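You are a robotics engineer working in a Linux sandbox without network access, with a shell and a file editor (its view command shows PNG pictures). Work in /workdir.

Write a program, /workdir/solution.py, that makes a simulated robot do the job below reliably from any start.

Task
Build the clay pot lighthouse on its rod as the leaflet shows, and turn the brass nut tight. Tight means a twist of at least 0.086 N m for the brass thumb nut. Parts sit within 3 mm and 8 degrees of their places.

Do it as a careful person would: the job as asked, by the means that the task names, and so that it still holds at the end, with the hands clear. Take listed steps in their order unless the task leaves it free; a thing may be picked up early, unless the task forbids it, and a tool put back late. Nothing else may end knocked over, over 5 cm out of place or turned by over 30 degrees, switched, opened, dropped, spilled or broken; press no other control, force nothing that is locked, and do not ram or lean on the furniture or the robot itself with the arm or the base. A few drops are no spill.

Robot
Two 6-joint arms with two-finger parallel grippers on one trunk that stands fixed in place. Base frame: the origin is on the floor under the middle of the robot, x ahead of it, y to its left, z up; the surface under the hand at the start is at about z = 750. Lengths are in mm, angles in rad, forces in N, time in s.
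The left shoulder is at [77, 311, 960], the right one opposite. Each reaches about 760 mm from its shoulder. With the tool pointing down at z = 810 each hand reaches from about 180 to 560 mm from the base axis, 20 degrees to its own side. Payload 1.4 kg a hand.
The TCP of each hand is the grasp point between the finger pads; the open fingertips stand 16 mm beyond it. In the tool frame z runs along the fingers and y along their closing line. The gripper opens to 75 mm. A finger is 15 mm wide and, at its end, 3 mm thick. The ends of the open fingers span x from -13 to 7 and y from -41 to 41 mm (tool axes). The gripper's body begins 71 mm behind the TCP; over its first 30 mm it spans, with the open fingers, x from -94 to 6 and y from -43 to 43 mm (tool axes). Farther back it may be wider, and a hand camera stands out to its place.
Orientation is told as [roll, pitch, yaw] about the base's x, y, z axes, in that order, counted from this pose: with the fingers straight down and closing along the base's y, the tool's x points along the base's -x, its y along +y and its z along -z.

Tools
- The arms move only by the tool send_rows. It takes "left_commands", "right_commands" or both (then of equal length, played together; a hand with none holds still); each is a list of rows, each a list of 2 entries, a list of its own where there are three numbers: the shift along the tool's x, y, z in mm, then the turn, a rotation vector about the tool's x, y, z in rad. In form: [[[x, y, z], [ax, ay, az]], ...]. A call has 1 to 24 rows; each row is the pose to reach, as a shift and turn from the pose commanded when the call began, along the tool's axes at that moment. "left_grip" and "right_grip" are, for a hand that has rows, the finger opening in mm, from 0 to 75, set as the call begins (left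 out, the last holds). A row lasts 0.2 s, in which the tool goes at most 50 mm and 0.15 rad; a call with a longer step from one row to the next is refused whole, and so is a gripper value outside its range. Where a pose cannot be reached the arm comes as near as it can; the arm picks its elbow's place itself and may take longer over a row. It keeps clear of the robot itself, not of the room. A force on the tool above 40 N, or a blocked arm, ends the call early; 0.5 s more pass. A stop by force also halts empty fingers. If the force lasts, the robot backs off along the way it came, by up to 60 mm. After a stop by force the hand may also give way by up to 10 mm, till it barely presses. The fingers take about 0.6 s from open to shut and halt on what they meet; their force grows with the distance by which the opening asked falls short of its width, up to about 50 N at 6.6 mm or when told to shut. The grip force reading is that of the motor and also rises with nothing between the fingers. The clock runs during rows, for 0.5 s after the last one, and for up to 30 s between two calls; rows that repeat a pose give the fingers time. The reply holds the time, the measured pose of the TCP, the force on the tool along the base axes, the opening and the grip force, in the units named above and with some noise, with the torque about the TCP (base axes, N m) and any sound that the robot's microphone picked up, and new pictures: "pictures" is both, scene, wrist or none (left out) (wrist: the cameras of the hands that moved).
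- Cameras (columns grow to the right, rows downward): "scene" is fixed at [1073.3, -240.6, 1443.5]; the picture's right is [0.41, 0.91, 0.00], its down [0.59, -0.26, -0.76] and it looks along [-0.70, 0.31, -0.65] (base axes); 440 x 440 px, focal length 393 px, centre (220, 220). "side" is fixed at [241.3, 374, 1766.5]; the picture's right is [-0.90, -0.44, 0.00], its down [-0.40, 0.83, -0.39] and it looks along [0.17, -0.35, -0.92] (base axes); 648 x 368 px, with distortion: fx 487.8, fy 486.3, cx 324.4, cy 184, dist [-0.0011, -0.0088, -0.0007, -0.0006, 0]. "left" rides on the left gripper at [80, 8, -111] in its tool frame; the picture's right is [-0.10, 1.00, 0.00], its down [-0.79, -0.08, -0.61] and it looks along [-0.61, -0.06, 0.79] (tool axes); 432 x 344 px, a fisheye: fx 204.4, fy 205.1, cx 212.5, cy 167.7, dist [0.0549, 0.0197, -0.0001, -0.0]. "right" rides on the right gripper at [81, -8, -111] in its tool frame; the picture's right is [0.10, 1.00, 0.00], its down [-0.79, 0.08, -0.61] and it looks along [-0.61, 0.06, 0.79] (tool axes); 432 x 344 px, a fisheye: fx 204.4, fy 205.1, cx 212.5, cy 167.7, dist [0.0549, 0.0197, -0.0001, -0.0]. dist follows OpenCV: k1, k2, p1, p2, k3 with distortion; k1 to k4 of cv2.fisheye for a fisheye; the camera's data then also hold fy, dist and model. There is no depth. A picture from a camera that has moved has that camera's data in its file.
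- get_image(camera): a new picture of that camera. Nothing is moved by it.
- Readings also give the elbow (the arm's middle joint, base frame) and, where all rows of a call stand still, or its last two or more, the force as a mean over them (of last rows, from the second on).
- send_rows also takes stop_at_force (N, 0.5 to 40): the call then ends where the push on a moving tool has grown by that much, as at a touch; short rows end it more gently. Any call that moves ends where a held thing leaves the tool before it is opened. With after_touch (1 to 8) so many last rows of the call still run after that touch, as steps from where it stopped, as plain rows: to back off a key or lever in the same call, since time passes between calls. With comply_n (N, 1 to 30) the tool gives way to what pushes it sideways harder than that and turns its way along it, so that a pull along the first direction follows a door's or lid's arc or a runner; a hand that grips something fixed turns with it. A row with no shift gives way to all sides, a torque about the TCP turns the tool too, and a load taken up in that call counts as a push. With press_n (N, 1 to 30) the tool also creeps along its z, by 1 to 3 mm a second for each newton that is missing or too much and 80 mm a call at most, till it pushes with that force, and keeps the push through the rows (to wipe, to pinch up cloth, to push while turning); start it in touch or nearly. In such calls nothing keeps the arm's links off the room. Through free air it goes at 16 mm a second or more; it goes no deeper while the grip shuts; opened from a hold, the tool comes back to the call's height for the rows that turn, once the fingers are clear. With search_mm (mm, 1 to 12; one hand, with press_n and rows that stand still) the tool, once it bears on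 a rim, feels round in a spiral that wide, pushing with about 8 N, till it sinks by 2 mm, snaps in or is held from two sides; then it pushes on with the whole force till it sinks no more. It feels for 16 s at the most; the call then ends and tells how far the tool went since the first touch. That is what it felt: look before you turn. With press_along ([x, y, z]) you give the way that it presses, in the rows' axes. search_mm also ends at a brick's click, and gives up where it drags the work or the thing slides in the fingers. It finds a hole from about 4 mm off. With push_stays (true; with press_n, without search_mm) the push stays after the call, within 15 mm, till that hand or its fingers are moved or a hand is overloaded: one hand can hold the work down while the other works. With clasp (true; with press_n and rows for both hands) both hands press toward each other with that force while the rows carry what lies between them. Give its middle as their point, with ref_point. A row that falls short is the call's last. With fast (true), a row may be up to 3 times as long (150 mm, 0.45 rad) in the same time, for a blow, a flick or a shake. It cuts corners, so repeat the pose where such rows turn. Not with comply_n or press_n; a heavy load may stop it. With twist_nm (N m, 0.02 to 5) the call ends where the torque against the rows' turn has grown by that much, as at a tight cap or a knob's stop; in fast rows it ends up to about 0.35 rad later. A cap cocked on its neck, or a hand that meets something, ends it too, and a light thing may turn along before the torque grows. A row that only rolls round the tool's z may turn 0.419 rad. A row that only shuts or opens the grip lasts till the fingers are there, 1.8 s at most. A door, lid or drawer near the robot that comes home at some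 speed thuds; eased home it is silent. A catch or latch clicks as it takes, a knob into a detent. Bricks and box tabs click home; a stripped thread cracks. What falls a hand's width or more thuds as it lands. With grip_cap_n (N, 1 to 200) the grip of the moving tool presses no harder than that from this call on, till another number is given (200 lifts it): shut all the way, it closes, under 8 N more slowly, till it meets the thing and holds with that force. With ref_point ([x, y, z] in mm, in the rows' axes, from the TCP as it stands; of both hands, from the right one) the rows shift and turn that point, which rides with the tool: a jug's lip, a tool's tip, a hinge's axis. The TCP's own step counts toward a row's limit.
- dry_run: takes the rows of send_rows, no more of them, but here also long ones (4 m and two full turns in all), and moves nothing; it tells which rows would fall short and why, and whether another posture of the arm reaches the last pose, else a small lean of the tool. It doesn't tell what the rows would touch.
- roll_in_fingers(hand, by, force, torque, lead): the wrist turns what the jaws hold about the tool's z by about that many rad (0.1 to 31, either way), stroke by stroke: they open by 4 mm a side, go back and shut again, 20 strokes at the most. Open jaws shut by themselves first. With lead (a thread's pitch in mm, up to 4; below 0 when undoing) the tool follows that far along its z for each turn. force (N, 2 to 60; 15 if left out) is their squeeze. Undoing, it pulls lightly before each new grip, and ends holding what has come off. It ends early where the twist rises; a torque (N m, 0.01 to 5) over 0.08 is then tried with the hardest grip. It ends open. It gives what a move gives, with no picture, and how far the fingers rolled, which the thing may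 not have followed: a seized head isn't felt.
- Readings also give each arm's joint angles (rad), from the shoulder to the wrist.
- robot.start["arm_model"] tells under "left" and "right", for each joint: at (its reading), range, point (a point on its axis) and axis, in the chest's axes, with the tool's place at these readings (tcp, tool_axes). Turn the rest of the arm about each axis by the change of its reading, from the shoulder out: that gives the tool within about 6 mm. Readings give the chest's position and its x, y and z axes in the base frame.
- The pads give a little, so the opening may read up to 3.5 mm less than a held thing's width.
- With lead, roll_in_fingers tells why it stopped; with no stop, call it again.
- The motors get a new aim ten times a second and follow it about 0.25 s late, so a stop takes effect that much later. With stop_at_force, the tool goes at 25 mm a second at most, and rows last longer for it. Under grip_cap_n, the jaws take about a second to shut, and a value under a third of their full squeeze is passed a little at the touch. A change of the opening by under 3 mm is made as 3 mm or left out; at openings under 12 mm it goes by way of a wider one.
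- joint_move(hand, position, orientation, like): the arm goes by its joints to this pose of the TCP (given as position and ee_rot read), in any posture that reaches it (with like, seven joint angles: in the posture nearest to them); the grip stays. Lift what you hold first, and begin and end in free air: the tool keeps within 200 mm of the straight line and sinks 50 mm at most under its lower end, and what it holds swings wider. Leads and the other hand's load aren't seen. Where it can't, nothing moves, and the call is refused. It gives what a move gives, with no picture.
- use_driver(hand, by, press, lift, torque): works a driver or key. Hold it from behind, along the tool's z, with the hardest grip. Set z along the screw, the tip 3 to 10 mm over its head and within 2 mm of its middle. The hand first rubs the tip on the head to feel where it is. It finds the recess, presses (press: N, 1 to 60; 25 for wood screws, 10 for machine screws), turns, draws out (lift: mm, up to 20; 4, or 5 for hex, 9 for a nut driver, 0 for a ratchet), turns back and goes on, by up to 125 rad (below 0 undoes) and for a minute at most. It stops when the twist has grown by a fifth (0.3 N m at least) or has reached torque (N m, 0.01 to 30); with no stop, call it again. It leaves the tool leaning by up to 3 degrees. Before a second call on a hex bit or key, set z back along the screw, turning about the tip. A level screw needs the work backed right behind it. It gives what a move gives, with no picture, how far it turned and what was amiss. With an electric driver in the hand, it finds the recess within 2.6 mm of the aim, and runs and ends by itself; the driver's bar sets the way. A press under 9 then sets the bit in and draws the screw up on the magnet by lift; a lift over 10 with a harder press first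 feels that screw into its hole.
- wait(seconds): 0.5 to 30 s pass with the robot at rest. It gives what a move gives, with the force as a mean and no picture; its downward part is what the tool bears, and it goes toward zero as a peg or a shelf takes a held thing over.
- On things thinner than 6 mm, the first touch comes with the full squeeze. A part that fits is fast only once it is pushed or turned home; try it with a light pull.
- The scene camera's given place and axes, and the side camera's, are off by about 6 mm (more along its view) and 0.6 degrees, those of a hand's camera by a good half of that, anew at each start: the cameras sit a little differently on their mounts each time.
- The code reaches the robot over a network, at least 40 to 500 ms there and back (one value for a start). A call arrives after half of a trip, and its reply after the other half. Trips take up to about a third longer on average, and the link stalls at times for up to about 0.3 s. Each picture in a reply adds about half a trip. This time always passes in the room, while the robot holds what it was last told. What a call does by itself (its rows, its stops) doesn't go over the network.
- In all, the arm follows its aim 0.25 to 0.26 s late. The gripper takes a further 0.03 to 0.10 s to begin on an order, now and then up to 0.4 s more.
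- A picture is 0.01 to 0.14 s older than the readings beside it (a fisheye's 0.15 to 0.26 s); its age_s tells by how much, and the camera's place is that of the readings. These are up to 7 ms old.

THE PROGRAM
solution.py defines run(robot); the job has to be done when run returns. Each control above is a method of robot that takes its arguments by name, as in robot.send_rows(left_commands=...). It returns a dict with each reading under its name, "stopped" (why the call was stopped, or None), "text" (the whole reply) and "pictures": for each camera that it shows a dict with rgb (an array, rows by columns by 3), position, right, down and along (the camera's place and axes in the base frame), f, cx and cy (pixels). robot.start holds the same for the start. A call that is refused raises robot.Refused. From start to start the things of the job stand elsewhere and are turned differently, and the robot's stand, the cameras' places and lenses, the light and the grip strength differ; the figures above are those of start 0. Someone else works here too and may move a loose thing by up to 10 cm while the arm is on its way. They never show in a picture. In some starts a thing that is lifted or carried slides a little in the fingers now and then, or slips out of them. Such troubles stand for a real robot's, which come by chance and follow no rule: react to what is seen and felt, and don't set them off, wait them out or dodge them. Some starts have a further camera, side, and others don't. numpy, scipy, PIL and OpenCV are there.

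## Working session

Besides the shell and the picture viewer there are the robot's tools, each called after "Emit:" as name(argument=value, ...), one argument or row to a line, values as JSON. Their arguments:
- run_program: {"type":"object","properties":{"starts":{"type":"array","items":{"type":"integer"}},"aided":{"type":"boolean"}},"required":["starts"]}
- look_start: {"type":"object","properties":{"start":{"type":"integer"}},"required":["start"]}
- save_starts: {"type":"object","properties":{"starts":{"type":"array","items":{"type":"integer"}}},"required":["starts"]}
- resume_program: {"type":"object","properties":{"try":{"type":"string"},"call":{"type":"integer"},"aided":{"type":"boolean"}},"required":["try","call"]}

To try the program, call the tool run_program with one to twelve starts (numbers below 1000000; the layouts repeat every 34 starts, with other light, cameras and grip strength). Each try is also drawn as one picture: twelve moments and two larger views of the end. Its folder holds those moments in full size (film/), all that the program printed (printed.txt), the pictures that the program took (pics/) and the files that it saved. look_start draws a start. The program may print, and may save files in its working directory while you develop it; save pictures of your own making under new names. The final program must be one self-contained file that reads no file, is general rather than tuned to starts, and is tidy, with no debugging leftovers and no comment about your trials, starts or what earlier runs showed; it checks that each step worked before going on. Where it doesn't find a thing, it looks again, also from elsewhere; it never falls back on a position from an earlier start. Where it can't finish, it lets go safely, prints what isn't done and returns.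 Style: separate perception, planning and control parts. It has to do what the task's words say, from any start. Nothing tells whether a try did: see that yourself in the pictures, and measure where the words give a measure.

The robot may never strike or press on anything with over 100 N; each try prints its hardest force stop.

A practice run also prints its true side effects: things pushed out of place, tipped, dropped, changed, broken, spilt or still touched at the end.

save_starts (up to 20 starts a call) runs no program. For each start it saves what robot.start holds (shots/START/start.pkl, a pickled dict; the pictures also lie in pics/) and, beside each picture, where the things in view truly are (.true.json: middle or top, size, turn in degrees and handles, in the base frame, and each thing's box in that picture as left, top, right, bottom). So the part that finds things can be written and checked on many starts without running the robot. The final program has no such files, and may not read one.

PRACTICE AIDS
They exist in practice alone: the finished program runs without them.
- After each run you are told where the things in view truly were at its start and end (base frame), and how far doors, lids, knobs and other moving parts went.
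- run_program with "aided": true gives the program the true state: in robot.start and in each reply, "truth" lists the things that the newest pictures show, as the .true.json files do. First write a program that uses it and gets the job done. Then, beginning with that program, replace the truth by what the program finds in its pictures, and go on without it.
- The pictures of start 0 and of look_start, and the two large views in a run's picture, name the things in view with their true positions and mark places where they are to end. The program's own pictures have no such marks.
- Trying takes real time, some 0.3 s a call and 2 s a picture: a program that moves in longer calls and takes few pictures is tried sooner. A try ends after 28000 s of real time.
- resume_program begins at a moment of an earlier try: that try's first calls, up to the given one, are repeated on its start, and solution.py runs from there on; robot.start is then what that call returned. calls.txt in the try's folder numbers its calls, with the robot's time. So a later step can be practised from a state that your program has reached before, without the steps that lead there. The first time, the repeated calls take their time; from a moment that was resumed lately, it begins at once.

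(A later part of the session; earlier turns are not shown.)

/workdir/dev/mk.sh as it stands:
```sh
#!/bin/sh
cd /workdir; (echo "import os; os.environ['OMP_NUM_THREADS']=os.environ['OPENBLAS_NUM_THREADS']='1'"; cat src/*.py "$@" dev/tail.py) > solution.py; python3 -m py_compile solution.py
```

```bash
cd /workdir && cp -r src dev/vers/src_038 && sh dev/mk.sh && cat src/1_geometry.py src/2_things.py src/3_world.py
```

```text
"""Build the clay pot lighthouse on its rod and turn the brass nut tight.

The arms read their pose only roughly, so every picture feeds one filter that
holds the places of the parts together with the errors of arms and cameras.
The file has four parts: models, perception, planning and control.
Lengths are in mm, angles in rad, and poses are 4 x 4 matrices.
"""
import itertools
from collections import Counter
from contextlib import suppress
from dataclasses import dataclass, replace

import cv2
import numpy as np
from scipy.sparse.csgraph import dijkstra
from scipy.spatial.transform import Rotation

# =============================================================================
# Models: poses, the robot and the things of the job
# =============================================================================

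DEG = np.pi / 180
X, Y, Z = range(3)
UP = np.array([0.0, 0.0, 1.0])
HANDS = ("left", "right")
OTHER = {"left": "right", "right": "left"}
SIDE = {"left": 1, "right": -1}


def shift(x=0.0, y=0.0, z=0.0):
    pose = np.eye(4)
    pose[:3, 3] = x, y, z
    return pose


def turn(axis, angle):
    """A turn about one axis; an array of angles gives an array of poses."""
    pose = np.zeros(np.shape(angle) + (4, 4))
    i, j = (axis + 1) % 3, (axis + 2) % 3
    pose[..., i, i] = pose[..., j, j] = np.cos(angle)
    pose[..., j, i] = np.sin(angle)
    pose[..., i, j] = -pose[..., j, i]
    pose[..., axis, axis] = pose[..., 3, 3] = 1
    return pose


def inverse(pose):
    return np.linalg.inv(pose)


def from_vector(vector):
    """The pose of a shift (first three) and a rotation vector (last three)."""
    pose = shift(*vector[:3])
    pose[:3, :3] = cv2.Rodrigues(np.array(vector[3:], float))[0]
    return pose


def to_vector(pose):
    return np.r_[pose[:3, 3], Rotation.from_matrix(pose[:3, :3]).as_rotvec()]


def nudged(pose, vector):
    """The pose shifted, and turned about its own origin, along the base axes."""
    new = from_vector(vector)
    new[:3, :3] = new[:3, :3] @ pose[:3, :3]
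    new[:3, 3] += pose[:3, 3]
    return new


def difference(pose, reference):
    """The vector that nudges the reference into the pose."""
    spin = Rotation.from_matrix(pose[:3, :3] @ reference[:3, :3].T).as_rotvec()
    return np.r_[pose[:3, 3] - reference[:3, 3], spin]


def travel(nudge):
    """The size of a nudge in mm, with its turn taken at a hand's length."""
    return length(nudge[:3]) + 200 * length(nudge[3:])


def place(pose, points):
    """Points given in the pose's frame, told in its parent's frame."""
    return points @ np.swapaxes(pose[..., :3, :3], -1, -2) + pose[..., None, :3, 3]


def length(vectors):
    return np.sqrt(np.sum(np.square(vectors), axis=-1))


def unit(vectors):
    return vectors / (length(vectors)[..., None] + 1e-12)


def carried(source, target):
    """The matrix that tells a nudge of one pose as the nudge of another fixed to it."""
    x, y, z = target[:3, 3] - source[:3, 3]
    matrix = np.eye(6)
    matrix[:3, 3:] = (0, z, -y), (-z, 0, x), (y, -x, 0)
    return matrix


def pose_along(axis, origin):
    """A pose at the origin whose z lies along the axis."""
    heading, lean = np.arctan2(axis[1], axis[0]), np.arctan2(np.hypot(axis[0], axis[1]), axis[2])
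    return shift(*origin) @ turn(Z, heading) @ turn(Y, lean) @ turn(Z, -heading)


def spun_like(pose, model):
    """The pose turned about its own z till its x points as nearly as it can like the model's."""
    x, y, _ = pose[:3, :3].T @ model[:3, 0]
    return pose @ turn(Z, np.arctan2(y, x))


# --- The arms -----------------------------------------------------------------

TOOL_DOWN = np.diag([-1.0, 1, -1, 1])
JOINT_AXES = (Z, Y, Y, Y, Z, X)
LINKS = [shift(*v) for v in ((0, 0, 0), (20, 0, 0), (0, 0, 264), (245, 0, 60), (74, 0, 0), (0, 0, 0))]
FLANGE = shift(166.3, 0, -44) @ turn(Y, np.pi / 2)
SHOULDER = {hand: shift(60, 300 * SIDE[hand], 960) for hand in HANDS}
JOINT_LOW = np.array([-2.2, -1.536, -1.22, -1.536, -1.536, -2.059])
JOINT_HIGH = np.array([2.2, 2.059, 1.483, 1.536, 1.536, 2.059])
STIFFNESS = np.array([80, 80, 80, 11, 11, 11.0])                  # N m per rad
FRICTION_LAG = np.array([0.1, 0.4, 0.25, 0.4, 0.25, 0.15]) * DEG  # a joint trails its aim by this
LINK_MASSES = ((1, (0, 0, 132), 1.2), (1, (0, 0, 264), 0.3), (2, (122, 0, 30), 0.6),
               (2, (245, 0, 60), 0.4), (3, (74, 0, 0), 0.4), (5, (60, 0, 0), 0.7))
FULL_OPENING = 75.0


def attitude(heading, lean):
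    """Fingers that lean from straight down toward the heading and close level."""
    return turn(Z, heading) @ turn(Y, -np.asarray(lean)) @ TOOL_DOWN


def link_frames(shoulder, joints):
    """The frames of the six links and, last, of the tool."""
    frames, frame = [], shoulder
    for k, (link, axis) in enumerate(zip(LINKS, JOINT_AXES)):
        frame = frame @ link @ turn(axis, joints[..., k])
        frames.append(frame)
    return frames + [frame @ FLANGE]


def joints_for(shoulder, tool):
    """The joint angles for tool poses; NaN where the arm is too short."""
    flange = inverse(shoulder) @ tool @ inverse(FLANGE)
    wrist = flange[..., :3, 3]
    heading = np.arctan2(wrist[..., 1], wrist[..., 0])
    m = turn(Z, -heading) @ flange
    pitch = np.arctan2(-m[..., 2, 0], m[..., 0, 0])
    yaw = np.arcsin(np.clip(m[..., 1, 0], -1, 1))
    roll = np.arctan2(-m[..., 1, 2], m[..., 1, 1])
    out = np.hypot(wrist[..., 0], wrist[..., 1]) - LINKS[1][0, 3] - LINKS[4][0, 3] * np.cos(pitch)
    up = wrist[..., 2] + LINKS[4][0, 3] * np.sin(pitch)
    upper, fore = LINKS[2][2, 3], length(LINKS[3][:3, 3])
    cosine = (out ** 2 + up ** 2 - upper ** 2 - fore ** 2) / (2 * upper * fore)
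    bend = np.arccos(np.where(np.abs(cosine) < 1.005, np.clip(cosine, -1, 1), np.nan))
    lean = np.arctan2(out, up) - np.arctan2(fore * np.sin(bend), upper + fore * np.cos(bend))
    elbow = bend - np.arctan2(LINKS[3][0, 3], LINKS[3][2, 3])
    return np.stack([heading, lean, elbow, pitch - lean - elbow, yaw, roll], -1)


def joint_room(joints):
    """How far the joints are from their nearest limit; negative if out of reach."""
    return np.nan_to_num(np.minimum(joints - JOINT_LOW, JOINT_HIGH - joints).min(-1), nan=-1.0)


def jacobian(frames):
    """The tool's shift and turn for a turn of each joint."""
    axes = np.array([frame[:3, axis] for frame, axis in zip(frames, JOINT_AXES)])
    levers = frames[-1][:3, 3] - np.array([frame[:3, 3] for frame in frames[:6]])
    return np.c_[np.cross(axes, levers), axes].T


def gravity_torques(frames):
    """The torque of the arm's own weight on each joint, in N m."""
    torques = np.zeros(frames[0].shape[:-2] + (6,))
    for link, point, mass in LINK_MASSES:
        centre = frames[link] @ np.r_[point, 1]
        for k in range(1, link + 1):
            lever, axis = centre - frames[k][..., 3], frames[k][..., JOINT_AXES[k]]
            torques[..., k] += 9.8e-3 * mass * (lever[..., 0] * axis[..., 1] - lever[..., 1] * axis[..., 0])
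    return torques


def read_pose(reply, hand):
    roll, pitch, yaw = reply[hand + "_ee_rot"]
    return shift(*reply[hand + "_position"]) @ turn(Z, yaw) @ turn(Y, pitch) @ turn(X, roll) @ TOOL_DOWN


def picture_pose(picture):
    pose = shift(*picture["position"])
    u, _, v = np.linalg.svd(np.c_[picture["right"], picture["down"], picture["along"]])
    pose[:3, :3] = u @ v
    return pose


# --- Shapes -------------------------------------------------------------------

class Solid:
    """A body of revolution, given by (radius, height) corners from foot to top."""

    def __init__(self, *profile):
        self.profile = np.array(profile, float)
        self.radius, self.height = self.profile[:, 0].max(), self.profile[-1, 1]
        self.middle = np.array([0, 0, self.height / 2])
        self.extent = np.hypot(self.radius, self.height / 2)
        self.rims = place(turn(Z, np.arange(16) * np.pi / 8), np.insert(self.profile, 1, 0, 1)).reshape(-1, 3)

    def outline(self, eye, step):
        """Points and tangents of the rims and flanks that show as edges from the eye."""
        points, tangents = [], []
        for r, z in self.profile:
            a = np.linspace(0, 2 * np.pi, int(np.clip(2 * np.pi * r / step, 6, 70)), endpoint=False)
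            points.append(np.c_[r * np.cos(a), r * np.sin(a), z + 0 * a])
            tangents.append(np.c_[-np.sin(a), np.cos(a), 0 * a])
        for (r0, z0), (r1, z1) in zip(self.profile, self.profile[1:]):
            grazing = (r0 + (r1 - r0) / (z1 - z0) * (eye[2] - z0)) / (np.hypot(eye[0], eye[1]) + 1e-9)
            if z1 - z0 < 1.5 or abs(grazing) >= 1:
                continue
            count = int(np.clip((z1 - z0) / step, 2, 40))
            share = (np.arange(count)[:, None] + 0.5) / count
            for a in np.arctan2(eye[1], eye[0]) + np.arccos(grazing) * np.array([-1, 1]):
                low, high = (np.array([r * np.cos(a), r * np.sin(a), z]) for r, z in ((r0, z0), (r1, z1)))
                points.append(low + share * (high - low))
                tangents.append(np.tile(unit(high - low), (count, 1)))
        points, tangents = np.vstack(points), np.vstack(tangents)
        seen = ~self.hides(points, eye)
        return points[seen], tangents[seen]

    def skin(self, eye):
        """Points spread over the faces that are turned well toward the eye."""
        corners = np.vstack([(0.4 * self.profile[0, 0], 0), self.profile, (0.4 * self.profile[-1, 0], self.height)])
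        a = np.linspace(0, 2 * np.pi, 14, endpoint=False)
        points, area = [], self.radius * (self.radius + self.height)
        for (r0, z0), (r1, z1) in zip(corners, corners[1:]):
            rings = round(5 * (r0 + r1) / 2 * np.hypot(r1 - r0, z1 - z0) / area + 0.2)
            normal = unit(np.c_[(z1 - z0) * np.cos(a), (z1 - z0) * np.sin(a), r0 - r1 + 0 * a])
            for share in (np.arange(rings) + 0.5) / max(rings, 1):
                r, z = r0 + share * (r1 - r0), z0 + share * (z1 - z0)
                ring = np.c_[r * np.cos(a), r * np.sin(a), z + 0 * a]
                points.append(ring[np.sum(normal * unit(eye - ring), 1) > 0.35])
        return np.vstack(points)

    def hides(self, points, eye):
        """Which of the points this body hides from the eye."""
        way = unit(eye - points)
        nearest = np.sum((self.middle - points) * way, 1)
        first = np.maximum(nearest - self.extent, 0)[:, None]
        span = np.maximum(nearest[:, None] + self.extent - first, 0)
        share = np.linspace(0.02, 1, 28) ** np.where(first > 0, 1, 2)
        ray = points[:, None] + way[:, None] * (first + span * share)[..., None]
        wall = np.interp(ray[..., 2], self.profile[:, 1], self.profile[:, 0], left=0, right=0)
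        return np.any(np.hypot(ray[..., 0], ray[..., 1]) < wall - 0.01, axis=1)

    def distance(self, points):
        """About how far the points lie outside the body."""
        wall = np.interp(points[..., 2], self.profile[:, 1], self.profile[:, 0])
        beside = np.hypot(points[..., 0], points[..., 1]) - wall
        beyond = np.abs(points[..., 2] - self.height / 2) - self.height / 2
        return np.minimum(np.maximum(beside, beyond), 0) + np.hypot(np.maximum(beside, 0), np.maximum(beyond, 0))

    def depth(self, lean):
        """How far the body reaches below its middle when its axis leans so."""
        r, z = self.profile.T
        return np.max(r * abs(np.sin(lean)) + (self.height / 2 - z) * np.cos(lean))

    def resting_leans(self):
        """The leans of the axis at which the body rests on a flat top."""
        leans = np.arange(-1, 182) * DEG
        depths = np.array([self.depth(lean) for lean in leans])
        return leans[1:-1][(depths[1:-1] < depths[:-2]) & (depths[1:-1] < depths[2:])]


class Railed(Solid):
    """A thin, dark deck with a railing round its edge, through which the deck's far rim shows."""

    def __init__(self, radius, thickness, height):
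        super().__init__((radius, 0), (radius, height))
        self.deck = Solid((radius, 0), (radius, thickness))

    def skin(self, eye):
        return self.deck.skin(eye)

    def outline(self, eye, step):
        points, tangents = super().outline(eye, step)
        rim, along = Solid(self.deck.profile[-1]).outline(eye, step)
        toward = unit(eye[:2]) / self.radius
        far, plain = rim[:, :2] @ toward < -0.4, (points[:, 2] < self.height) | (points[:, :2] @ toward < 0.3)
        return np.vstack([points[plain], rim[far]]), np.vstack([tangents[plain], along[far]])


class Lines:
    """A shape that is known by some of its straight edges."""

    def __init__(self, *chains):
        self.chains = [np.array(chain, float) for chain in chains]
        corners = np.vstack(self.chains)
        self.middle = (corners.min(0) + corners.max(0)) / 2
        self.extent = length(corners - self.middle).max()

    def outline(self, eye, step):
        points, tangents = [], []
        for chain in self.chains:
            for a, b in zip(chain, chain[1:]):
                count = int(np.clip(length(b - a) / step, 1, 80))
                points.append(a + (np.arange(count)[:, None] + 0.5) / count * (b - a))
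                tangents.append(np.tile(unit(b - a), (count, 1)))
        return np.vstack(points), np.vstack(tangents)


class Box:
    def __init__(self, low, high):
        self.middle, self.half = np.add(high, low) / 2, np.subtract(high, low) / 2

    def distance(self, points):
        out = np.abs(points - self.middle) - self.half
        return np.minimum(out.max(-1), 0) + length(np.maximum(out, 0))


# --- The gripper, in the tool frame; a finger's y counts from its pad -----------

FINGER_CORNERS = np.array([(6.5, 0, 16), (6.5, 3, 16), (-8, 0, 16), (-8, 3, 16), (6.5, 19, -40),
                           (6.5, 0, -59), (6.5, 24, -59), (-57, 0, -59), (-57, 14, -59)])
FINGER_EDGES = ([(6.5, 2.94, 14), (6.5, 4.37, 6), (6.5, 5.92, -3), (6.5, 7.77, -12), (6.5, 12.07, -22),
                 (6.5, 16.18, -32)], [(-6.24, 0, 14), (-13.84, 0, 6), (-20.97, 0, -4), (-29.81, 0, -18)])
FINGER_BALLS = np.array([(3.5, 1.5, 13, 3), (-5, 1.5, 13, 3), (2.5, 2.5, 0, 4), (-13, 2.5, 0, 4),
                         (1, 4.5, -15, 5.5), (-11, 4, -15, 5), (-23, 3, -15, 5), (-1, 8, -32, 8), (-17, 6, -32, 7),
                         (-33, 4, -32, 6), (-4, 12, -50, 11), (-25, 9, -50, 10), (-44, 6, -50, 8)])
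FINGER_RIM = Lines([(6.5, 3, 16), (6.5, 24, -59), (-67, 25, -53), (-6, 3, 12)]).outline(None, 8.0)[0]
PALM_RIM = Lines([(-90, -62, -100), (-90, -62, -46), (-90, 62, -46), (-90, 62, -100)]).outline(None, 8.0)[0]
CAMERA_CENTRE, CAMERA_RADIUS = np.array([82, 0, -120, 1.0]), 15.0
PALM_CORNERS = np.array(list(itertools.product((-94, 6), (-52, 52), (-54, -125))), float)


def on_fingers(points, opening):
    """Points of one finger, told for both fingers at this opening."""
    points = np.array(points, float)
    points[:, 1] += opening / 2
    mirrored = points.copy()
    mirrored[:, 1] *= -1
    return points, mirrored


def arm_balls(frames):
    """Centres and radii of balls that cover an arm from its elbow to the palm and camera."""
    centres = [place(frames[link], np.array(points, float)) for link, points, _ in ARM_BALLS]
    return np.concatenate(centres, -2), np.concatenate([[r] * len(points) for _, points, r in ARM_BALLS])


ARM_BALLS = (
    (1, [(0, 0, z) for z in (90, 150, 210, 264)], 46),
    (2, [(30, 0, 55), (80, 0, 60), (130, 0, 60), (180, 0, 60), (245, 0, 60)], 42),
    (3, [(40, 0, 20), (74, 0, 25), (74, 0, -10)], 42),
    (6, [(-44, 0, -110), (-44, 0, -140)], 38),
    (6, [(x, y, -83) for x in (-72, -44, -16) for y in (-29, 0, 29)], 24),
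    (6, [(10, 0, -135), (40, 0, -133), (65, 0, -128)], 14),
    (6, [(82, y, -119) for y in (-12, 12)], 17),
)
OPEN_FINGERS = Lines(*(chain for edge in FINGER_EDGES for chain in on_fingers(edge, FULL_OPENING)))

PLATFORM_FRONT = 160.0
PLATFORM = Box((-80, -430, 803), (PLATFORM_FRONT, 430, 857))      # the beam that the arms stand on
ARM_FOOT = Solid((62, 0), (62, 160))                              # stands on it, round the shoulder
ARM_FEET = {hand: shift(z=-103) @ SHOULDER[hand] for hand in HANDS}
PLATFORM_PIECES = [np.array(list(itertools.product((x, x + 80), (y, y + 86), (803, 857))), float)
                   for x in (0, 80) for y in range(-430, 430, 86)]


# --- The things of the job ------------------------------------------------------

@dataclass(frozen=True)
class Part:
    name: str
    colours: tuple
    shape: Solid
    seat: float          # height of its foot over the board once it is built in
    bore: float          # height over its foot at which the rod has to find its hole
    grip: float          # height over its foot down to which the fingers reach
    width: float         # the opening that is read while it is held there
    lean: float          # the hand's best lean from the part's axis, in degrees
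    back: float = 0.0    # how far the fingers best stay back, so that their tips meet a narrow rim at its widest
    reversible: bool = False


PARTS = (
    Part("large pot", ("white", "black"), Solid((35.4, 0), (34.5, 16.2), (30.7, 16.5), (20.2, 59.5)),
         seat=16, bore=56, grip=28, width=52, lean=60),
    Part("long spacer", ("tan",), Solid((9.4, 0), (9.4, 40.4)),
         seat=76, bore=0, grip=19, width=18, lean=60, reversible=True),
    Part("medium pot", ("red",), Solid((29, 0), (28.6, 12.9), (25.3, 13.2), (16.4, 49.3)),
         seat=71, bore=45, grip=22, width=43, lean=58),
    Part("short spacer", ("brown",), Solid((9.3, 0), (9.3, 31.1)),
         seat=121, bore=0, grip=9, width=18, lean=44, reversible=True),
    Part("small pot", ("white",), Solid((23.7, 0), (23.1, 10.6), (20.3, 10.9), (13.5, 39.8)),
         seat=116, bore=36, grip=2.2, width=46, lean=46, back=4),
    Part("railed gallery", ("black",), Railed(25.8, 4.0, 14.4),
         seat=156, bore=0, grip=2.2, width=51, lean=36),
    Part("lantern", ("yellow",), Solid((12.6, 0), (12.6, 25.7)),
         seat=161, bore=0, grip=11, width=24.5, lean=40, reversible=True),
    Part("lantern roof", ("red",), Solid((20.7, 0), (20.8, 7.4), (4.5, 17.5)),
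         seat=187, bore=0, grip=2.0, width=40.5, lean=36),
    Part("brass thumb nut", ("brass", "olive"), Solid((7, 0), (11.5, 2), (11.6, 11.2), (6.5, 16.1), (1.3, 17.9)),
         seat=205, bore=0, grip=2.0, width=22, lean=36),
)
NUT = PARTS[-1]
NUT_MOUTH = np.vstack([(0, 0, 0.8), 5.8 * turn(Z, np.arange(8) * np.pi / 4)[:, :3, 0]])     # its hole, and round it
ROD_TOP = 213.0
DISC = Solid((59.9, 0), (59.9, 14.6))
ROD = Solid((2.6, 0), (2.6, ROD_TOP))
STAND = Solid(*DISC.profile, (ROD.radius, DISC.height + 0.2), (ROD.radius, ROD_TOP))
STAND.skin = DISC.skin      # the rod has no colour of its own
BASE = "base"
SHAPES = {BASE: DISC, **{part.name: part.shape for part in PARTS}}
COLOURS = {BASE: ("blue",), **{part.name: part.colours for part in PARTS}}
REVERSIBLE = {part.name for part in PARTS if part.reversible}
BOARD_TOP, TABLE_TOP = 759.0, 750.0
BOARD_HALF = np.array([170.0, 350.0])     # its x points away from the robot
BOARD = Lines([(*(BOARD_HALF * corner), 0) for corner in ((1, 1), (-1, 1), (-1, -1), (1, -1), (1, 1))])
BOARD_SLAB = Box((*-BOARD_HALF, -40), (*BOARD_HALF, 0))
# Room that is left to the leaflet on its stand and to the craft things beyond the board, in the board's frame.
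SURROUNDINGS = ((Box((0, -235, 0), (220, 235, 300)), shift(BOARD_HALF[0] + 28, -55, -9) @ turn(Y, 24 * DEG)),
                (Box((105, 405, -9), (450, 900, 120)), np.eye(4)))


# =============================================================================
# Perception
# =============================================================================

def spread(shifts, turns):
    """Standard deviations of a pose, from mm and degrees."""
    return np.r_[np.broadcast_to(shifts, 3), np.broadcast_to(turns, 3) * DEG]


ARM_MEAN = np.r_[np.zeros(12), np.array([0, 0.05, 0.1, 0.65, 1.7, 0]) * DEG]
ARM_SPREAD = np.r_[spread(9, 1.1), np.array([0.6, 0.6, 0.7, 3, 3, 3, 0, 0.04, 0.07, 0.35, 0.8, 0]) * DEG]
WOBBLE_SPREAD, WOBBLE_RANGE = spread(0.8, 0.2), 150.0
MOUNT_SPREAD, FIXED_CAMERA_SPREAD = spread(2.6, 0.3), spread(7, 0.6)
RESTING_SPREAD = spread((1, 1, 0.3), (0.1, 0.1, 0))


class World:
    """The poses of all things and the errors of the robot, as one Kalman filter.

    An arm's error is a nudge of its shoulder, an offset and a sag for each joint,
    and a wobble of the tool that is drawn anew as the arm travels. Cameras and
    bodies are nudges of an anchor pose, which is fixed in the room or to a parent.
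    """

    def __init__(self, start):
        self.slots, self.state, self.cov = {}, np.zeros(0), np.zeros((0, 0))
        self.anchor, self.parent, self.shape = {}, {}, {}
        self.reading = {hand: read_pose(start, hand) for hand in HANDS}
        self.opening = dict.fromkeys(HANDS, FULL_OPENING)
        for hand in HANDS:
            self._restart(hand + " arm", ARM_SPREAD, ARM_MEAN)
            self._restart(hand + " wobble", WOBBLE_SPREAD)
            self.put(hand + " fingers", self.pose(hand), np.zeros(6), hand, OPEN_FINGERS)
        for camera, picture in start["pictures"].items():
            if camera in HANDS:
                mount = inverse(self.reading[camera]) @ picture_pose(picture)
                self.put(camera + " camera", self.pose(camera) @ mount, MOUNT_SPREAD, camera)
            else:
                self.put(camera + " camera", picture_pose(picture), FIXED_CAMERA_SPREAD)

    def _restart(self, name, deviations, mean=0.0):
        if name not in self.slots:
            self.slots[name] = slice(len(self.state), len(self.state) + len(deviations))
            self.state, self.cov = (np.pad(a, (0, len(deviations))) for a in (self.state, self.cov))
        slot = self.slots[name]
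        self.state[slot] = mean
        self.cov[slot, :] = self.cov[:, slot] = 0
        self.cov[slot, slot] = np.diag(np.square(deviations))

    def put(self, name, pose, deviations, parent=None, shape=None):
        """Start a thing afresh at this pose; the deviations lie along its parent's axes."""
        self.anchor[name] = pose if parent is None else inverse(self.pose(parent)) @ pose
        self.parent[name] = parent
        self._restart(name, deviations)
        if shape is not None:
            self.shape[name] = shape

    def forget(self, name):
        self.shape.pop(name, None)

    def parts_on(self, parent):
        """The parts that are known to be in a hand, on the base or, with None, loose."""
        return [part for part in PARTS if part.name in self.shape and self.parent[part.name] == parent]

    def due(self):
        """The next part to go on the rod, if any."""
        return next((part for part in PARTS if part not in self.parts_on(BASE)), None)

    def middle(self, part):
        return place(self.pose(part.name), part.shape.middle)[0]

    def loosen(self, name, deviations):
        slot = self.slots[name]
        self.cov[slot, slot] += np.diag(np.square(deviations))

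    def set_reading(self, hand, reading):
        kept = np.exp(-max(travel(difference(reading, self.reading[hand])) - 0.6, 0) / WOBBLE_RANGE)
        slot = self.slots[hand + " wobble"]
        self.state[slot] *= kept
        self.cov[slot, :] *= kept
        self.cov[:, slot] *= kept
        self.loosen(hand + " wobble", np.sqrt(1 - kept ** 2) * WOBBLE_SPREAD)
        self.reading[hand] = reading

    def joints(self, hand):
        return joints_for(SHOULDER[hand], self.reading[hand])

    def _arm_errors(self, hand, joints):
        errors = self.state[self.slots[hand + " arm"]]
        torques = gravity_torques(link_frames(SHOULDER[hand], joints))
        return nudged(SHOULDER[hand], errors[:6]), errors[6:12] + errors[12:] * torques, torques

    def links(self, hand, joints):
        """Where the links truly are when the joints read so."""
        shoulder, offsets, _ = self._arm_errors(hand, joints)
        return link_frames(shoulder, joints + offsets)

    def solve(self, hand, tool):
        """The joint readings at which the tool truly has these poses."""
        shoulder = self._arm_errors(hand, np.zeros(6))[0]
        true = joints_for(shoulder, tool)
        joints = true - self._arm_errors(hand, true)[1]
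        return true - self._arm_errors(hand, joints)[1]

    def pose(self, name):
        if name in HANDS:
            return nudged(self.links(name, self.joints(name))[-1], self.state[self.slots[name + " wobble"]])
        pose = nudged(self.anchor[name], self.state[self.slots[name]])
        return pose if self.parent[name] is None else self.pose(self.parent[name]) @ pose

    def locate(self, name):
        """A thing's pose, and the nudge that a change of the state gives it."""
        gain = np.zeros((6, len(self.state)))
        if name in HANDS:
            joints = self.joints(name)
            shoulder, offsets, torques = self._arm_errors(name, joints)
            frames = link_frames(shoulder, joints + offsets)
            by_joint = jacobian(frames)
            gain[:, self.slots[name + " arm"]] = np.c_[carried(shoulder, frames[-1]), by_joint, by_joint * torques]
            gain[:, self.slots[name + " wobble"]] = np.eye(6)
            return nudged(frames[-1], self.state[self.slots[name + " wobble"]]), gain
        parent, parent_gain = (np.eye(4), gain) if self.parent[name] is None else self.locate(self.parent[name])
        pose = parent @ nudged(self.anchor[name], self.state[self.slots[name]])
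        gain = carried(parent, pose) @ parent_gain
        gain[:, self.slots[name]] = np.kron(np.eye(2), parent[:3, :3])
        return pose, gain

    def between(self, name, reference):
        """Both poses, and the nudge of the first against the second for a change of the state."""
        (pose, gain), (base, base_gain) = self.locate(name), self.locate(reference)
        return pose, base, gain - carried(base, pose) @ base_gain

    def doubt(self, name, reference):
        """The covariance of one thing's pose against another's."""
        gain = self.between(name, reference)[2]
        return gain @ self.cov @ gain.T

    def update(self, name, camera, first_guess, measure, windows):
        """Fit a body to a picture; measure(body, camera, window) gives information and pull."""
        prior = self.state.copy()
        pose, eye, gain = self.between(name, camera)
        # No picture tells a pose better than this, least of all its distance.
        floor = np.diag(np.square(np.repeat([0.2, 0.25 / self.shape[name].extent], 3)))
        if isinstance(self.shape[name], Solid):
            sight = 0.012 * (pose - eye)[:3, 3]
            floor[:3, :3] += np.outer(sight, sight)
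        cross = self.cov @ gain.T
        self.state = prior + cross @ np.linalg.solve(gain @ cross + 1e-6 * floor, first_guess)
        for window in windows:
            pose, eye, gain = self.between(name, camera)
            information, pull, fit = measure(pose, eye, window)
            cross = self.cov @ gain.T
            blend = np.linalg.inv(np.eye(6) + information @ (gain @ cross + floor))
            self.state = prior + cross @ blend @ (pull + information @ gain @ (self.state - prior))
        cov = self.cov - cross @ blend @ information @ cross.T
        fitted, self.state = self.state, prior
        moved = gain @ (fitted - prior)
        surprise = moved @ np.linalg.solve(gain @ cross + floor, moved)
        return fit * (surprise < 45), fitted, (cov + cov.T) / 2
```

Emit:
run_program(
  starts=[153,158,163,149,138,142],
)

```text
start 153: the program ran to its end; ended at 862 s after 523 calls; force stops 0; side effects: none; picture: runs/038_start153/film.png
truly, at the start (base frame, mm): lighthouse base middle [546.0, 216.0, 866.0], turned -7.0 degrees; large pot middle [366.0, 283.0, 789.0], turned -86.0 degrees; long spacer middle [378.0, 91.0, 779.0], turned 84.0 degrees; medium pot middle [486.0, -177.0, 784.0], turned 163.0 degrees; short spacer middle [634.0, -181.0, 775.0], turned 98.0 degrees; small pot middle [456.0, 432.0, 779.0], turned 84.0 degrees; railed gallery middle [603.0, 2.0, 767.0], turned 20.0 degrees; lantern middle [330.0, 47.0, 772.0], turned 156.0 degrees; lantern roof middle [438.0, -43.0, 768.0], turned -139.0 degrees; brass thumb nut middle [441.0, -269.0, 762.0], turned 7.0 degrees; green project board middle [450.0, 93.0, 754.0], turned -85.0 degrees
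truly, at the end (base frame, mm): lighthouse base middle [544.0, 223.0, 866.0], turned -53.0 degrees; large pot middle [544.0, 223.0, 805.0], turned -163.0 degrees; medium pot middle [544.0, 223.0, 855.0], turned 120.0 degrees; small pot middle [544.0, 223.0, 895.0], turned -30.0 degrees; railed gallery middle [544.0, 223.0, 922.0], turned -58.0 degrees; lantern middle [544.0, 223.0, 932.0], turned 83.0 degrees; lantern roof middle [544.0, 223.0, 954.0], turned 99.0 degrees; brass thumb nut middle [544.0, 223.0, 972.0], turned -128.0 degrees; statice sprig middle [591.0, 549.0, 793.0], turned 180.0 degrees; small cotton boll middle [587.0, 559.0, 788.0], turned 180.0 degrees; seed head middle [606.0, 546.0, 794.0], turned 180.0 degrees; straw flower middle [620.0, 554.0, 799.0], turned 180.0 degrees; bunny tail middle [604.0, 573.0, 799.0], turned 180.0 degrees; cotton boll middle [598.0, 587.0, 791.0], turned 180.0 degrees; dried flower pot middle [613.0, 562.0, 770.0], turned 180.0 degrees; grey marker cap middle [643.0, 614.0, 845.0], turned -116.0 degrees
The lighthouse is built and its nut is tight.

start 158: the program ran to its end; ended at 930 s after 566 calls; force stops 0; side effects: none; picture: runs/038_start158/film.png
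truly, at the start (base frame, mm): lighthouse base middle [452.0, 180.0, 866.0], turned 60.0 degrees; large pot middle [346.0, 397.0, 789.0], turned -113.0 degrees; long spacer middle [331.0, 201.0, 779.0], turned -116.0 degrees; medium pot middle [598.0, -210.0, 784.0], turned 30.0 degrees; short spacer middle [522.0, -139.0, 775.0], turned 83.0 degrees; small pot middle [597.0, 185.0, 779.0], turned -100.0 degrees; railed gallery middle [371.0, -13.0, 767.0], turned -131.0 degrees; lantern middle [522.0, 446.0, 772.0], turned -176.0 degrees; lantern roof middle [302.0, 136.0, 768.0], turned -145.0 degrees; brass thumb nut middle [644.0, 85.0, 762.0], turned -56.0 degrees; green project board middle [462.0, 102.0, 754.0], turned -87.0 degrees
truly, at the end (base frame, mm): lighthouse base middle [452.0, 186.0, 866.0], turned -79.0 degrees; large pot middle [452.0, 186.0, 805.0], turned -4.0 degrees; long spacer middle [452.0, 186.0, 855.0], turned 120.0 degrees; medium pot middle [452.0, 186.0, 855.0], turned -66.0 degrees; short spacer middle [452.0, 185.0, 895.0], turned -100.0 degrees; small pot middle [452.0, 186.0, 895.0], turned 69.0 degrees; railed gallery middle [452.0, 185.0, 922.0], turned 27.0 degrees; lantern middle [452.0, 185.0, 932.0], turned -62.0 degrees; lantern roof middle [452.0, 185.0, 954.0], turned 2.0 degrees; brass thumb nut middle [452.0, 186.0, 972.0], turned -48.0 degrees; statice sprig middle [591.0, 549.0, 793.0], turned 180.0 degrees; straw flower middle [620.0, 554.0, 799.0], turned 180.0 degrees; bunny tail middle [604.0, 573.0, 799.0], turned 180.0 degrees; cotton boll middle [598.0, 587.0, 791.0], turned 180.0 degrees; dried flower pot middle [613.0, 562.0, 770.0], turned 180.0 degrees; grey marker cap middle [643.0, 614.0, 845.0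], turned -116.0 degrees
side camera left out
The lighthouse is built and its nut is tight.

start 163: the program ran to its end; ended at 691 s after 504 calls; force stops 0; side effects: none; picture: runs/038_start163/film.png
truly, at the start (base frame, mm): lighthouse base middle [457.0, 73.0, 866.0], turned -93.0 degrees; large pot middle [627.0, 88.0, 789.0], turned 17.0 degrees; long spacer middle [670.0, -32.0, 779.0], turned -86.0 degrees; medium pot middle [678.0, -388.0, 784.0], turned -1.0 degrees; short spacer middle [440.0, -320.0, 775.0], turned 133.0 degrees; small pot middle [429.0, -136.0, 779.0], turned -179.0 degrees; railed gallery middle [501.0, -387.0, 767.0], turned -160.0 degrees; lantern middle [364.0, 105.0, 772.0], turned 170.0 degrees; lantern roof middle [503.0, -213.0, 768.0], turned -51.0 degrees; brass thumb nut middle [633.0, -286.0, 768.0], turned -68.0 degrees; green project board middle [522.0, -90.0, 754.0], turned -89.0 degrees; small cotton boll middle [637.0, 409.0, 788.0], turned 180.0 degrees; statice sprig middle [641.0, 399.0, 793.0], turned 180.0 degrees; bunny tail middle [654.0, 423.0, 799.0], turned 180.0 degrees; cotton boll middle [648.0, 437.0, 791.0], turned 180.0 degrees; straw flower middle [670.0, 404.0, 799.0], turned 180.0 degrees
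truly, at the end (base frame, mm): lighthouse base middle [457.0, 84.0, 866.0], turned 121.0 degrees; large pot middle [458.0, 84.0, 805.0], turned -106.0 degrees; long spacer middle [457.0, 84.0, 855.0], turned 166.0 degrees; medium pot middle [457.0, 84.0, 855.0], turned -117.0 degrees; short spacer middle [457.0, 84.0, 895.0], turned 53.0 degrees; small pot middle [457.0, 84.0, 895.0], turned 71.0 degrees; railed gallery middle [457.0, 84.0, 922.0], turned 128.0 degrees; lantern middle [457.0, 84.0, 932.0], turned -31.0 degrees; lantern roof middle [457.0, 84.0, 954.0], turned -161.0 degrees; brass thumb nut middle [457.0, 84.0, 972.0], turned 30.0 degrees; statice sprig middle [641.0, 399.0, 793.0], turned 180.0 degrees; small cotton boll middle [637.0, 409.0, 788.0], turned 180.0 degrees; bunny tail middle [654.0, 423.0, 799.0], turned 180.0 degrees; seed head middle [656.0, 396.0, 794.0], turned 180.0 degrees; cotton boll middle [648.0, 437.0, 791.0], turned 180.0 degrees; straw flower middle [670.0, 404.0, 799.0], turned 180.0 degrees
The lighthouse is built and its nut is tight.

start 149: the program ran to its end; ended at 803 s after 545 calls; force stops 0; side effects: none; picture: runs/038_start149/film.png
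truly, at the start (base frame, mm): lighthouse base middle [388.0, 122.0, 866.0], turned 135.0 degrees; large pot middle [594.0, 412.0, 788.0], turned -155.0 degrees; long spacer middle [604.0, 152.0, 767.0], turned -157.0 degrees; medium pot middle [451.0, -100.0, 784.0], turned 17.0 degrees; short spacer middle [349.0, -235.0, 759.0], turned 0.0 degrees; small pot middle [396.0, 426.0, 779.0], turned 165.0 degrees; railed gallery middle [575.0, 50.0, 767.0], turned 176.0 degrees; lantern middle [248.0, 360.0, 772.0], turned -107.0 degrees; lantern roof middle [354.0, 265.0, 768.0], turned -160.0 degrees; brass thumb nut middle [443.0, 269.0, 768.0], turned 179.0 degrees; green project board middle [415.0, 140.0, 754.0], turned -90.0 degrees; pot lighthouse leaflet middle [715.0, 100.0, 883.0], turned -90.0 degrees
truly, at the end (base frame, mm): lighthouse base middle [374.0, 136.0, 866.0], turned -9.0 degrees; large pot middle [375.0, 136.0, 805.0], turned -38.0 degrees; medium pot middle [374.0, 136.0, 855.0], turned -133.0 degrees; small pot middle [374.0, 136.0, 895.0], turned -121.0 degrees; railed gallery middle [374.0, 136.0, 923.0], turned -44.0 degrees; lantern middle [374.0, 136.0, 933.0], turned -73.0 degrees; lantern roof middle [374.0, 136.0, 955.0], turned -62.0 degrees; brass thumb nut middle [374.0, 136.0, 972.0], turned -120.0 degrees; statice sprig middle [541.0, 599.0, 793.0], turned 180.0 degrees; seed head middle [557.0, 596.0, 794.0], turned 180.0 degrees; small cotton boll middle [537.0, 609.0, 788.0], turned 180.0 degrees; straw flower middle [571.0, 604.0, 799.0], turned 180.0 degrees; green project board middle [415.0, 140.0, 754.0], turned -90.0 degrees; bunny tail middle [554.0, 623.0, 799.0], turned 180.0 degrees; berry sprig middle [578.0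, 615.0, 795.0], turned 180.0 degrees; cotton boll middle [548.0, 637.0, 791.0], turned 180.0 degrees
The lighthouse is built and its nut is tight.

start 138: the program ran to its end; ended at 884 s after 520 calls; force stops 0; side effects: none; picture: runs/038_start138/film.png
truly, at the start (base frame, mm): lighthouse base middle [395.0, -10.0, 866.0], turned -90.0 degrees; large pot middle [328.0, 354.0, 787.0], turned 14.0 degrees; long spacer middle [402.0, 149.0, 779.0], turned -117.0 degrees; medium pot middle [518.0, -96.0, 784.0], turned -7.0 degrees; short spacer middle [551.0, -207.0, 759.0], turned 90.0 degrees; small pot middle [234.0, 103.0, 779.0], turned -163.0 degrees; railed gallery middle [284.0, -92.0, 767.0], turned 96.0 degrees; lantern middle [532.0, 12.0, 772.0], turned -143.0 degrees; lantern roof middle [272.0, 2.0, 768.0], turned -133.0 degrees; brass thumb nut middle [221.0, -262.0, 768.0], turned -162.0 degrees; green project board middle [365.0, -10.0, 754.0], turned -90.0 degrees; pot lighthouse leaflet middle [665.0, -50.0, 883.0], turned -90.0 degrees; statice sprig middle [491.0, 449.0, 793.0], turned 180.0 degrees; seed head middle [506.0, 446.0, 794.0], turned 180.0 degrees; small cotton boll middle [487.0, 459.0, 788.0], turned 180.0 degrees; straw flower middle [520.0, 454.0, 799.0], turned 180.0 degrees
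truly, at the end (base frame, mm): lighthouse base middle [403.0, -5.0, 866.0], turned 64.0 degrees; large pot middle [403.0, -6.0, 805.0], turned 33.0 degrees; medium pot middle [403.0, -5.0, 855.0], turned 168.0 degrees; small pot middle [403.0, -5.0, 895.0], turned -49.0 degrees; railed gallery middle [403.0, -5.0, 923.0], turned -142.0 degrees; lantern middle [403.0, -5.0, 933.0], turned -64.0 degrees; lantern roof middle [403.0, -5.0, 955.0], turned -25.0 degrees; brass thumb nut middle [403.0, -5.0, 973.0], turned -60.0 degrees; statice sprig middle [491.0, 449.0, 793.0], turned 180.0 degrees; straw flower middle [520.0, 454.0, 799.0], turned 180.0 degrees; bunny tail middle [504.0, 473.0, 799.0], turned 180.0 degrees; grey marker cap middle [543.0, 514.0, 845.0], turned -116.0 degrees; mint marker cap middle [557.0, 498.0, 842.0], turned -126.0 degrees; lemon yellow marker cap middle [530.0, 543.0, 838.0], turned -175.0 degrees; lilac marker cap middle [570.0, 524.0, 858.0], turned 160.0 degrees; royal blue marker cap middle [566.0, 536.0, 858.0], turned 3.0 degrees
The lighthouse is built and its nut is tight.

start 142: the program ran to its end; ended at 870 s after 507 calls; force stops 0; side effects: none; picture: runs/038_start142/film.png
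truly, at the start (base frame, mm): lighthouse base middle [381.0, -268.0, 866.0], turned -33.0 degrees; large pot middle [600.0, 113.0, 788.0], turned 136.0 degrees; long spacer middle [670.0, -3.0, 779.0], turned 129.0 degrees; medium pot middle [305.0, -118.0, 784.0], turned -28.0 degrees; short spacer middle [172.0, -478.0, 766.0], turned -120.0 degrees; small pot middle [489.0, 140.0, 779.0], turned -59.0 degrees; railed gallery middle [318.0, -373.0, 767.0], turned -143.0 degrees; lantern middle [680.0, -64.0, 772.0], turned -9.0 degrees; lantern roof middle [292.0, 19.0, 766.0], turned 81.0 degrees; brass thumb nut middle [231.0, -395.0, 768.0], turned 134.0 degrees; green project board middle [363.0, -159.0, 754.0], turned -135.0 degrees; pot lighthouse leaflet middle [528.0, -400.0, 883.0], turned -134.0 degrees
truly, at the end (base frame, mm): lighthouse base middle [360.0, -271.0, 866.0], turned 180.0 degrees; large pot middle [360.0, -270.0, 805.0], turned -104.0 degrees; medium pot middle [361.0, -270.0, 855.0], turned 168.0 degrees; small pot middle [361.0, -270.0, 895.0], turned 135.0 degrees; railed gallery middle [360.0, -270.0, 922.0], turned 124.0 degrees; lantern middle [360.0, -270.0, 932.0], turned -154.0 degrees; lantern roof middle [360.0, -270.0, 954.0], turned -175.0 degrees; brass thumb nut middle [360.0, -271.0, 972.0], turned -94.0 degrees; pot lighthouse leaflet middle [528.0, -400.0, 883.0], turned -134.0 degrees; green project board middle [363.0, -158.0, 754.0], turned -135.0 degrees
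The lighthouse is built and its nut is tight.
```

```bash
cd /workdir && for d in runs/038_*; do echo == $d; grep "TROUBLE\|found\| short \[\|slid\|relay True\|nut felt\|nut seen\|nut down\|twist\|real" $d/trace.txt | cut -c1-170 | tail -22; done
```

```text
== runs/038_start138
135/200 grasp short spacer right lean 104 cost 33.9 open 35 relay True at [ 550. -203.  768.] z [ 0.3 -0.  -1. ]
164/254 found {'short spacer': [[-0.0, 1.0, 0.0], [368.0, 126.8, 768.0]]}
333/497 TROUBLE the fingers did not close on the brass thumb nut as they should
341/510 found {'brass thumb nut': [[-0.0, -0.0, 1.0], [245.4, -309.5, 759.1]]}
372/557 nut felt [-1.3  0.8 -0.6]
374/557 nut seen [-0.1  0.5 -0.7]
374/557 nut down [-0.1  0.5 -0.7] first turn 75.0
501/849 twist [0.05 0.12] 14.5
502/851 twist [0.13 0.19] 13.6
503/853 twist [0.16 0.21] 13.4
504/855 twist [0.33 0.27] 13.5
513/869 twist [0.25 0.27] 14.6
514/871 twist [0.13 0.37] 12.0
515/872 twist [0.18 0.26] 12.3
516/874 twist [0.09 0.25] 13.3
520/884 real 1521 cpu 62
== runs/038_start142
284/422 found {'base': [[0.0, -0.0, 1.0], [377.0, -261.8, 759.1]]}
340/509 nut felt [-0.5  1.  -0.7]
342/509 nut seen [-0.8  0.1 -1.1]
342/509 nut down [-0.8  0.1 -1.1] first turn 37.0
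477/816 twist [0.06 0.11] 13.8
478/818 twist [0.   0.03] 13.3
479/820 twist [0.01 0.18] 12.7
480/822 twist [0.02 0.2 ] 14.4
488/835 twist [0.02 0.15] 14.4
489/837 twist [0.05 0.14] 13.5
490/839 twist [0.34 0.4 ] 11.1
491/841 twist [0.11 0.28] 12.3
500/855 twist [0.1  0.12] 14.3
501/857 twist [0.01 0.12] 14.3
502/859 twist [0.24 0.31] 12.4
503/861 twist [0.31 0.29] 11.6
507/870 real 1597 cpu 47
== runs/038_start149
77/117 TROUBLE the long spacer is not between the fingers
85/130 found {'long spacer': [[0.9, -0.0, 0.3], [583.0, 147.0, 758.7]]}
85/130 grasp long spacer right lean 112 cost 41.5 open 35 relay True at [595. 142. 772.] z [ 0.6  0.5 -0.6]
113/177 found {'long spacer': [[-0.5, 0.9, -0.0], [386.6, -31.5, 767.8]]}
391/499 nut felt [-0.4  0.7 -1. ]
393/499 nut seen [-0.6  0.8 -1.4]
393/499 nut down [-0.6  0.8 -1.4] first turn 75.0
530/777 twist [0.01 0.13] 13.4
531/778 twist [0.04 0.04] 13.1
532/780 twist [0.01 0.1 ] 12.1
533/782 twist [0.04 0.1 ] 12.4
540/793 twist [0.23 0.46] 13.7
541/794 twist [0.41 0.45] 12.6
545/803 real 1499 cpu 62
== runs/038_start153
135/197 grasp short spacer right lean 44 cost 6.0 open 46 relay True at [ 636. -182.  785.] z [ 0.7  0.1 -0.7]
159/241 found {'short spacer': [[-0.0, 0.0, 1.0], [423.6, 60.1, 759.1]]}
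318/447 grasp brass thumb nut right lean 36 cost 9.0 open 50 relay True at [ 443. -277.  770.] z [-0.   0.1 -1. ]
342/491 found {'brass thumb nut': [[0.0, 0.0, 1.0], [369.4, -33.5, 759.0]]}
364/527 nut felt [-1.9  0.3 -1.2]
366/527 nut seen [-2.3  0.6 -0.3]
366/527 nut down [-2.3  0.6 -0.3] first turn 75.0
367/530 TROUBLE the left arm stopped: stopped in row 10 (left hand): the held thing left the tool; the commanded pose is now the measured one
374/534 found {'brass thumb nut': [[-0.0, 0.0, 1.0], [546.7, 218.8, 971.7]]}
493/812 twist [-0.02  0.08] 13.8
494/814 twist [0.05 0.06] 13.6
495/816 twist [0.08 0.09] 13.5
496/817 twist [0.03 0.09] 12.4
504/830 twist [0.04 0.12] 13.7
505/832 twist [0.03 0.04] 14.1
506/833 twist [0.02 0.1 ] 13.1
507/835 twist [0.04 0.05] 11.2
518/851 twist [0.27 0.3 ] 14.0
519/852 twist [0.24 0.38] 15.1
523/862 real 1576 cpu 57
== runs/038_start158
226/328 TROUBLE the fingers did not close on the railed gallery as they should
233/342 found {'railed gallery': [[-0.0, 0.0, 1.0], [385.6, 59.8, 759.1]]}
340/476 grasp brass thumb nut left lean 80 cost 25.4 open 50 relay True at [634.  85. 770.] z [ 0.6  0.  -0.8]
373/536 found {'brass thumb nut': [[-0.5, -0.9, -0.0], [372.4, 15.6, 770.4]]}
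402/579 nut felt [-1.3  0.4 -0.7]
404/579 nut seen [-0.  -0.1 -0.6]
404/579 nut down [-0.  -0.1 -0.6] first turn 75.0
535/876 twist [-0.01 -0.02] 14.1
536/878 twist [0.03 0.05] 14.9
537/880 twist [0.11 0.13] 13.2
538/882 twist [0.07 0.13] 13.4
547/896 twist [0.07 0.1 ] 14.7
548/898 twist [0.18 0.14] 13.9
549/900 twist [0.09 0.16] 13.9
550/901 twist [0.2  0.26] 11.4
560/916 twist [0.17 0.37] 14.5
561/918 twist [0.3  0.49] 13.3
562/920 twist [0.37 0.37] 11.8
566/929 real 1719 cpu 56
== runs/038_start163
344/377 nut felt [ 0.8 -1.1 -1.6]
346/377 nut seen [-0.3 -0.8 -1.6]
346/377 nut down [-0.3 -0.8 -1.6] first turn 50.0
474/645 twist [0.06 0.2 ] 14.4
475/647 twist [0.22 0.2 ] 13.6
476/649 twist [0.09 0.21] 13.5
477/650 twist [0.03 0.28] 14.6
487/663 twist [0.05 0.21] 14.3
488/665 twist [0.13 0.12] 14.0
489/666 twist [0.11 0.15] 11.9
490/668 twist [0.14 0.1 ] 12.1
498/680 twist [0.14 0.48] 13.6
499/681 twist [0.3  0.29] 14.2
500/683 twist [0.31 0.34] 10.4
504/691 real 1355 cpu 42
```

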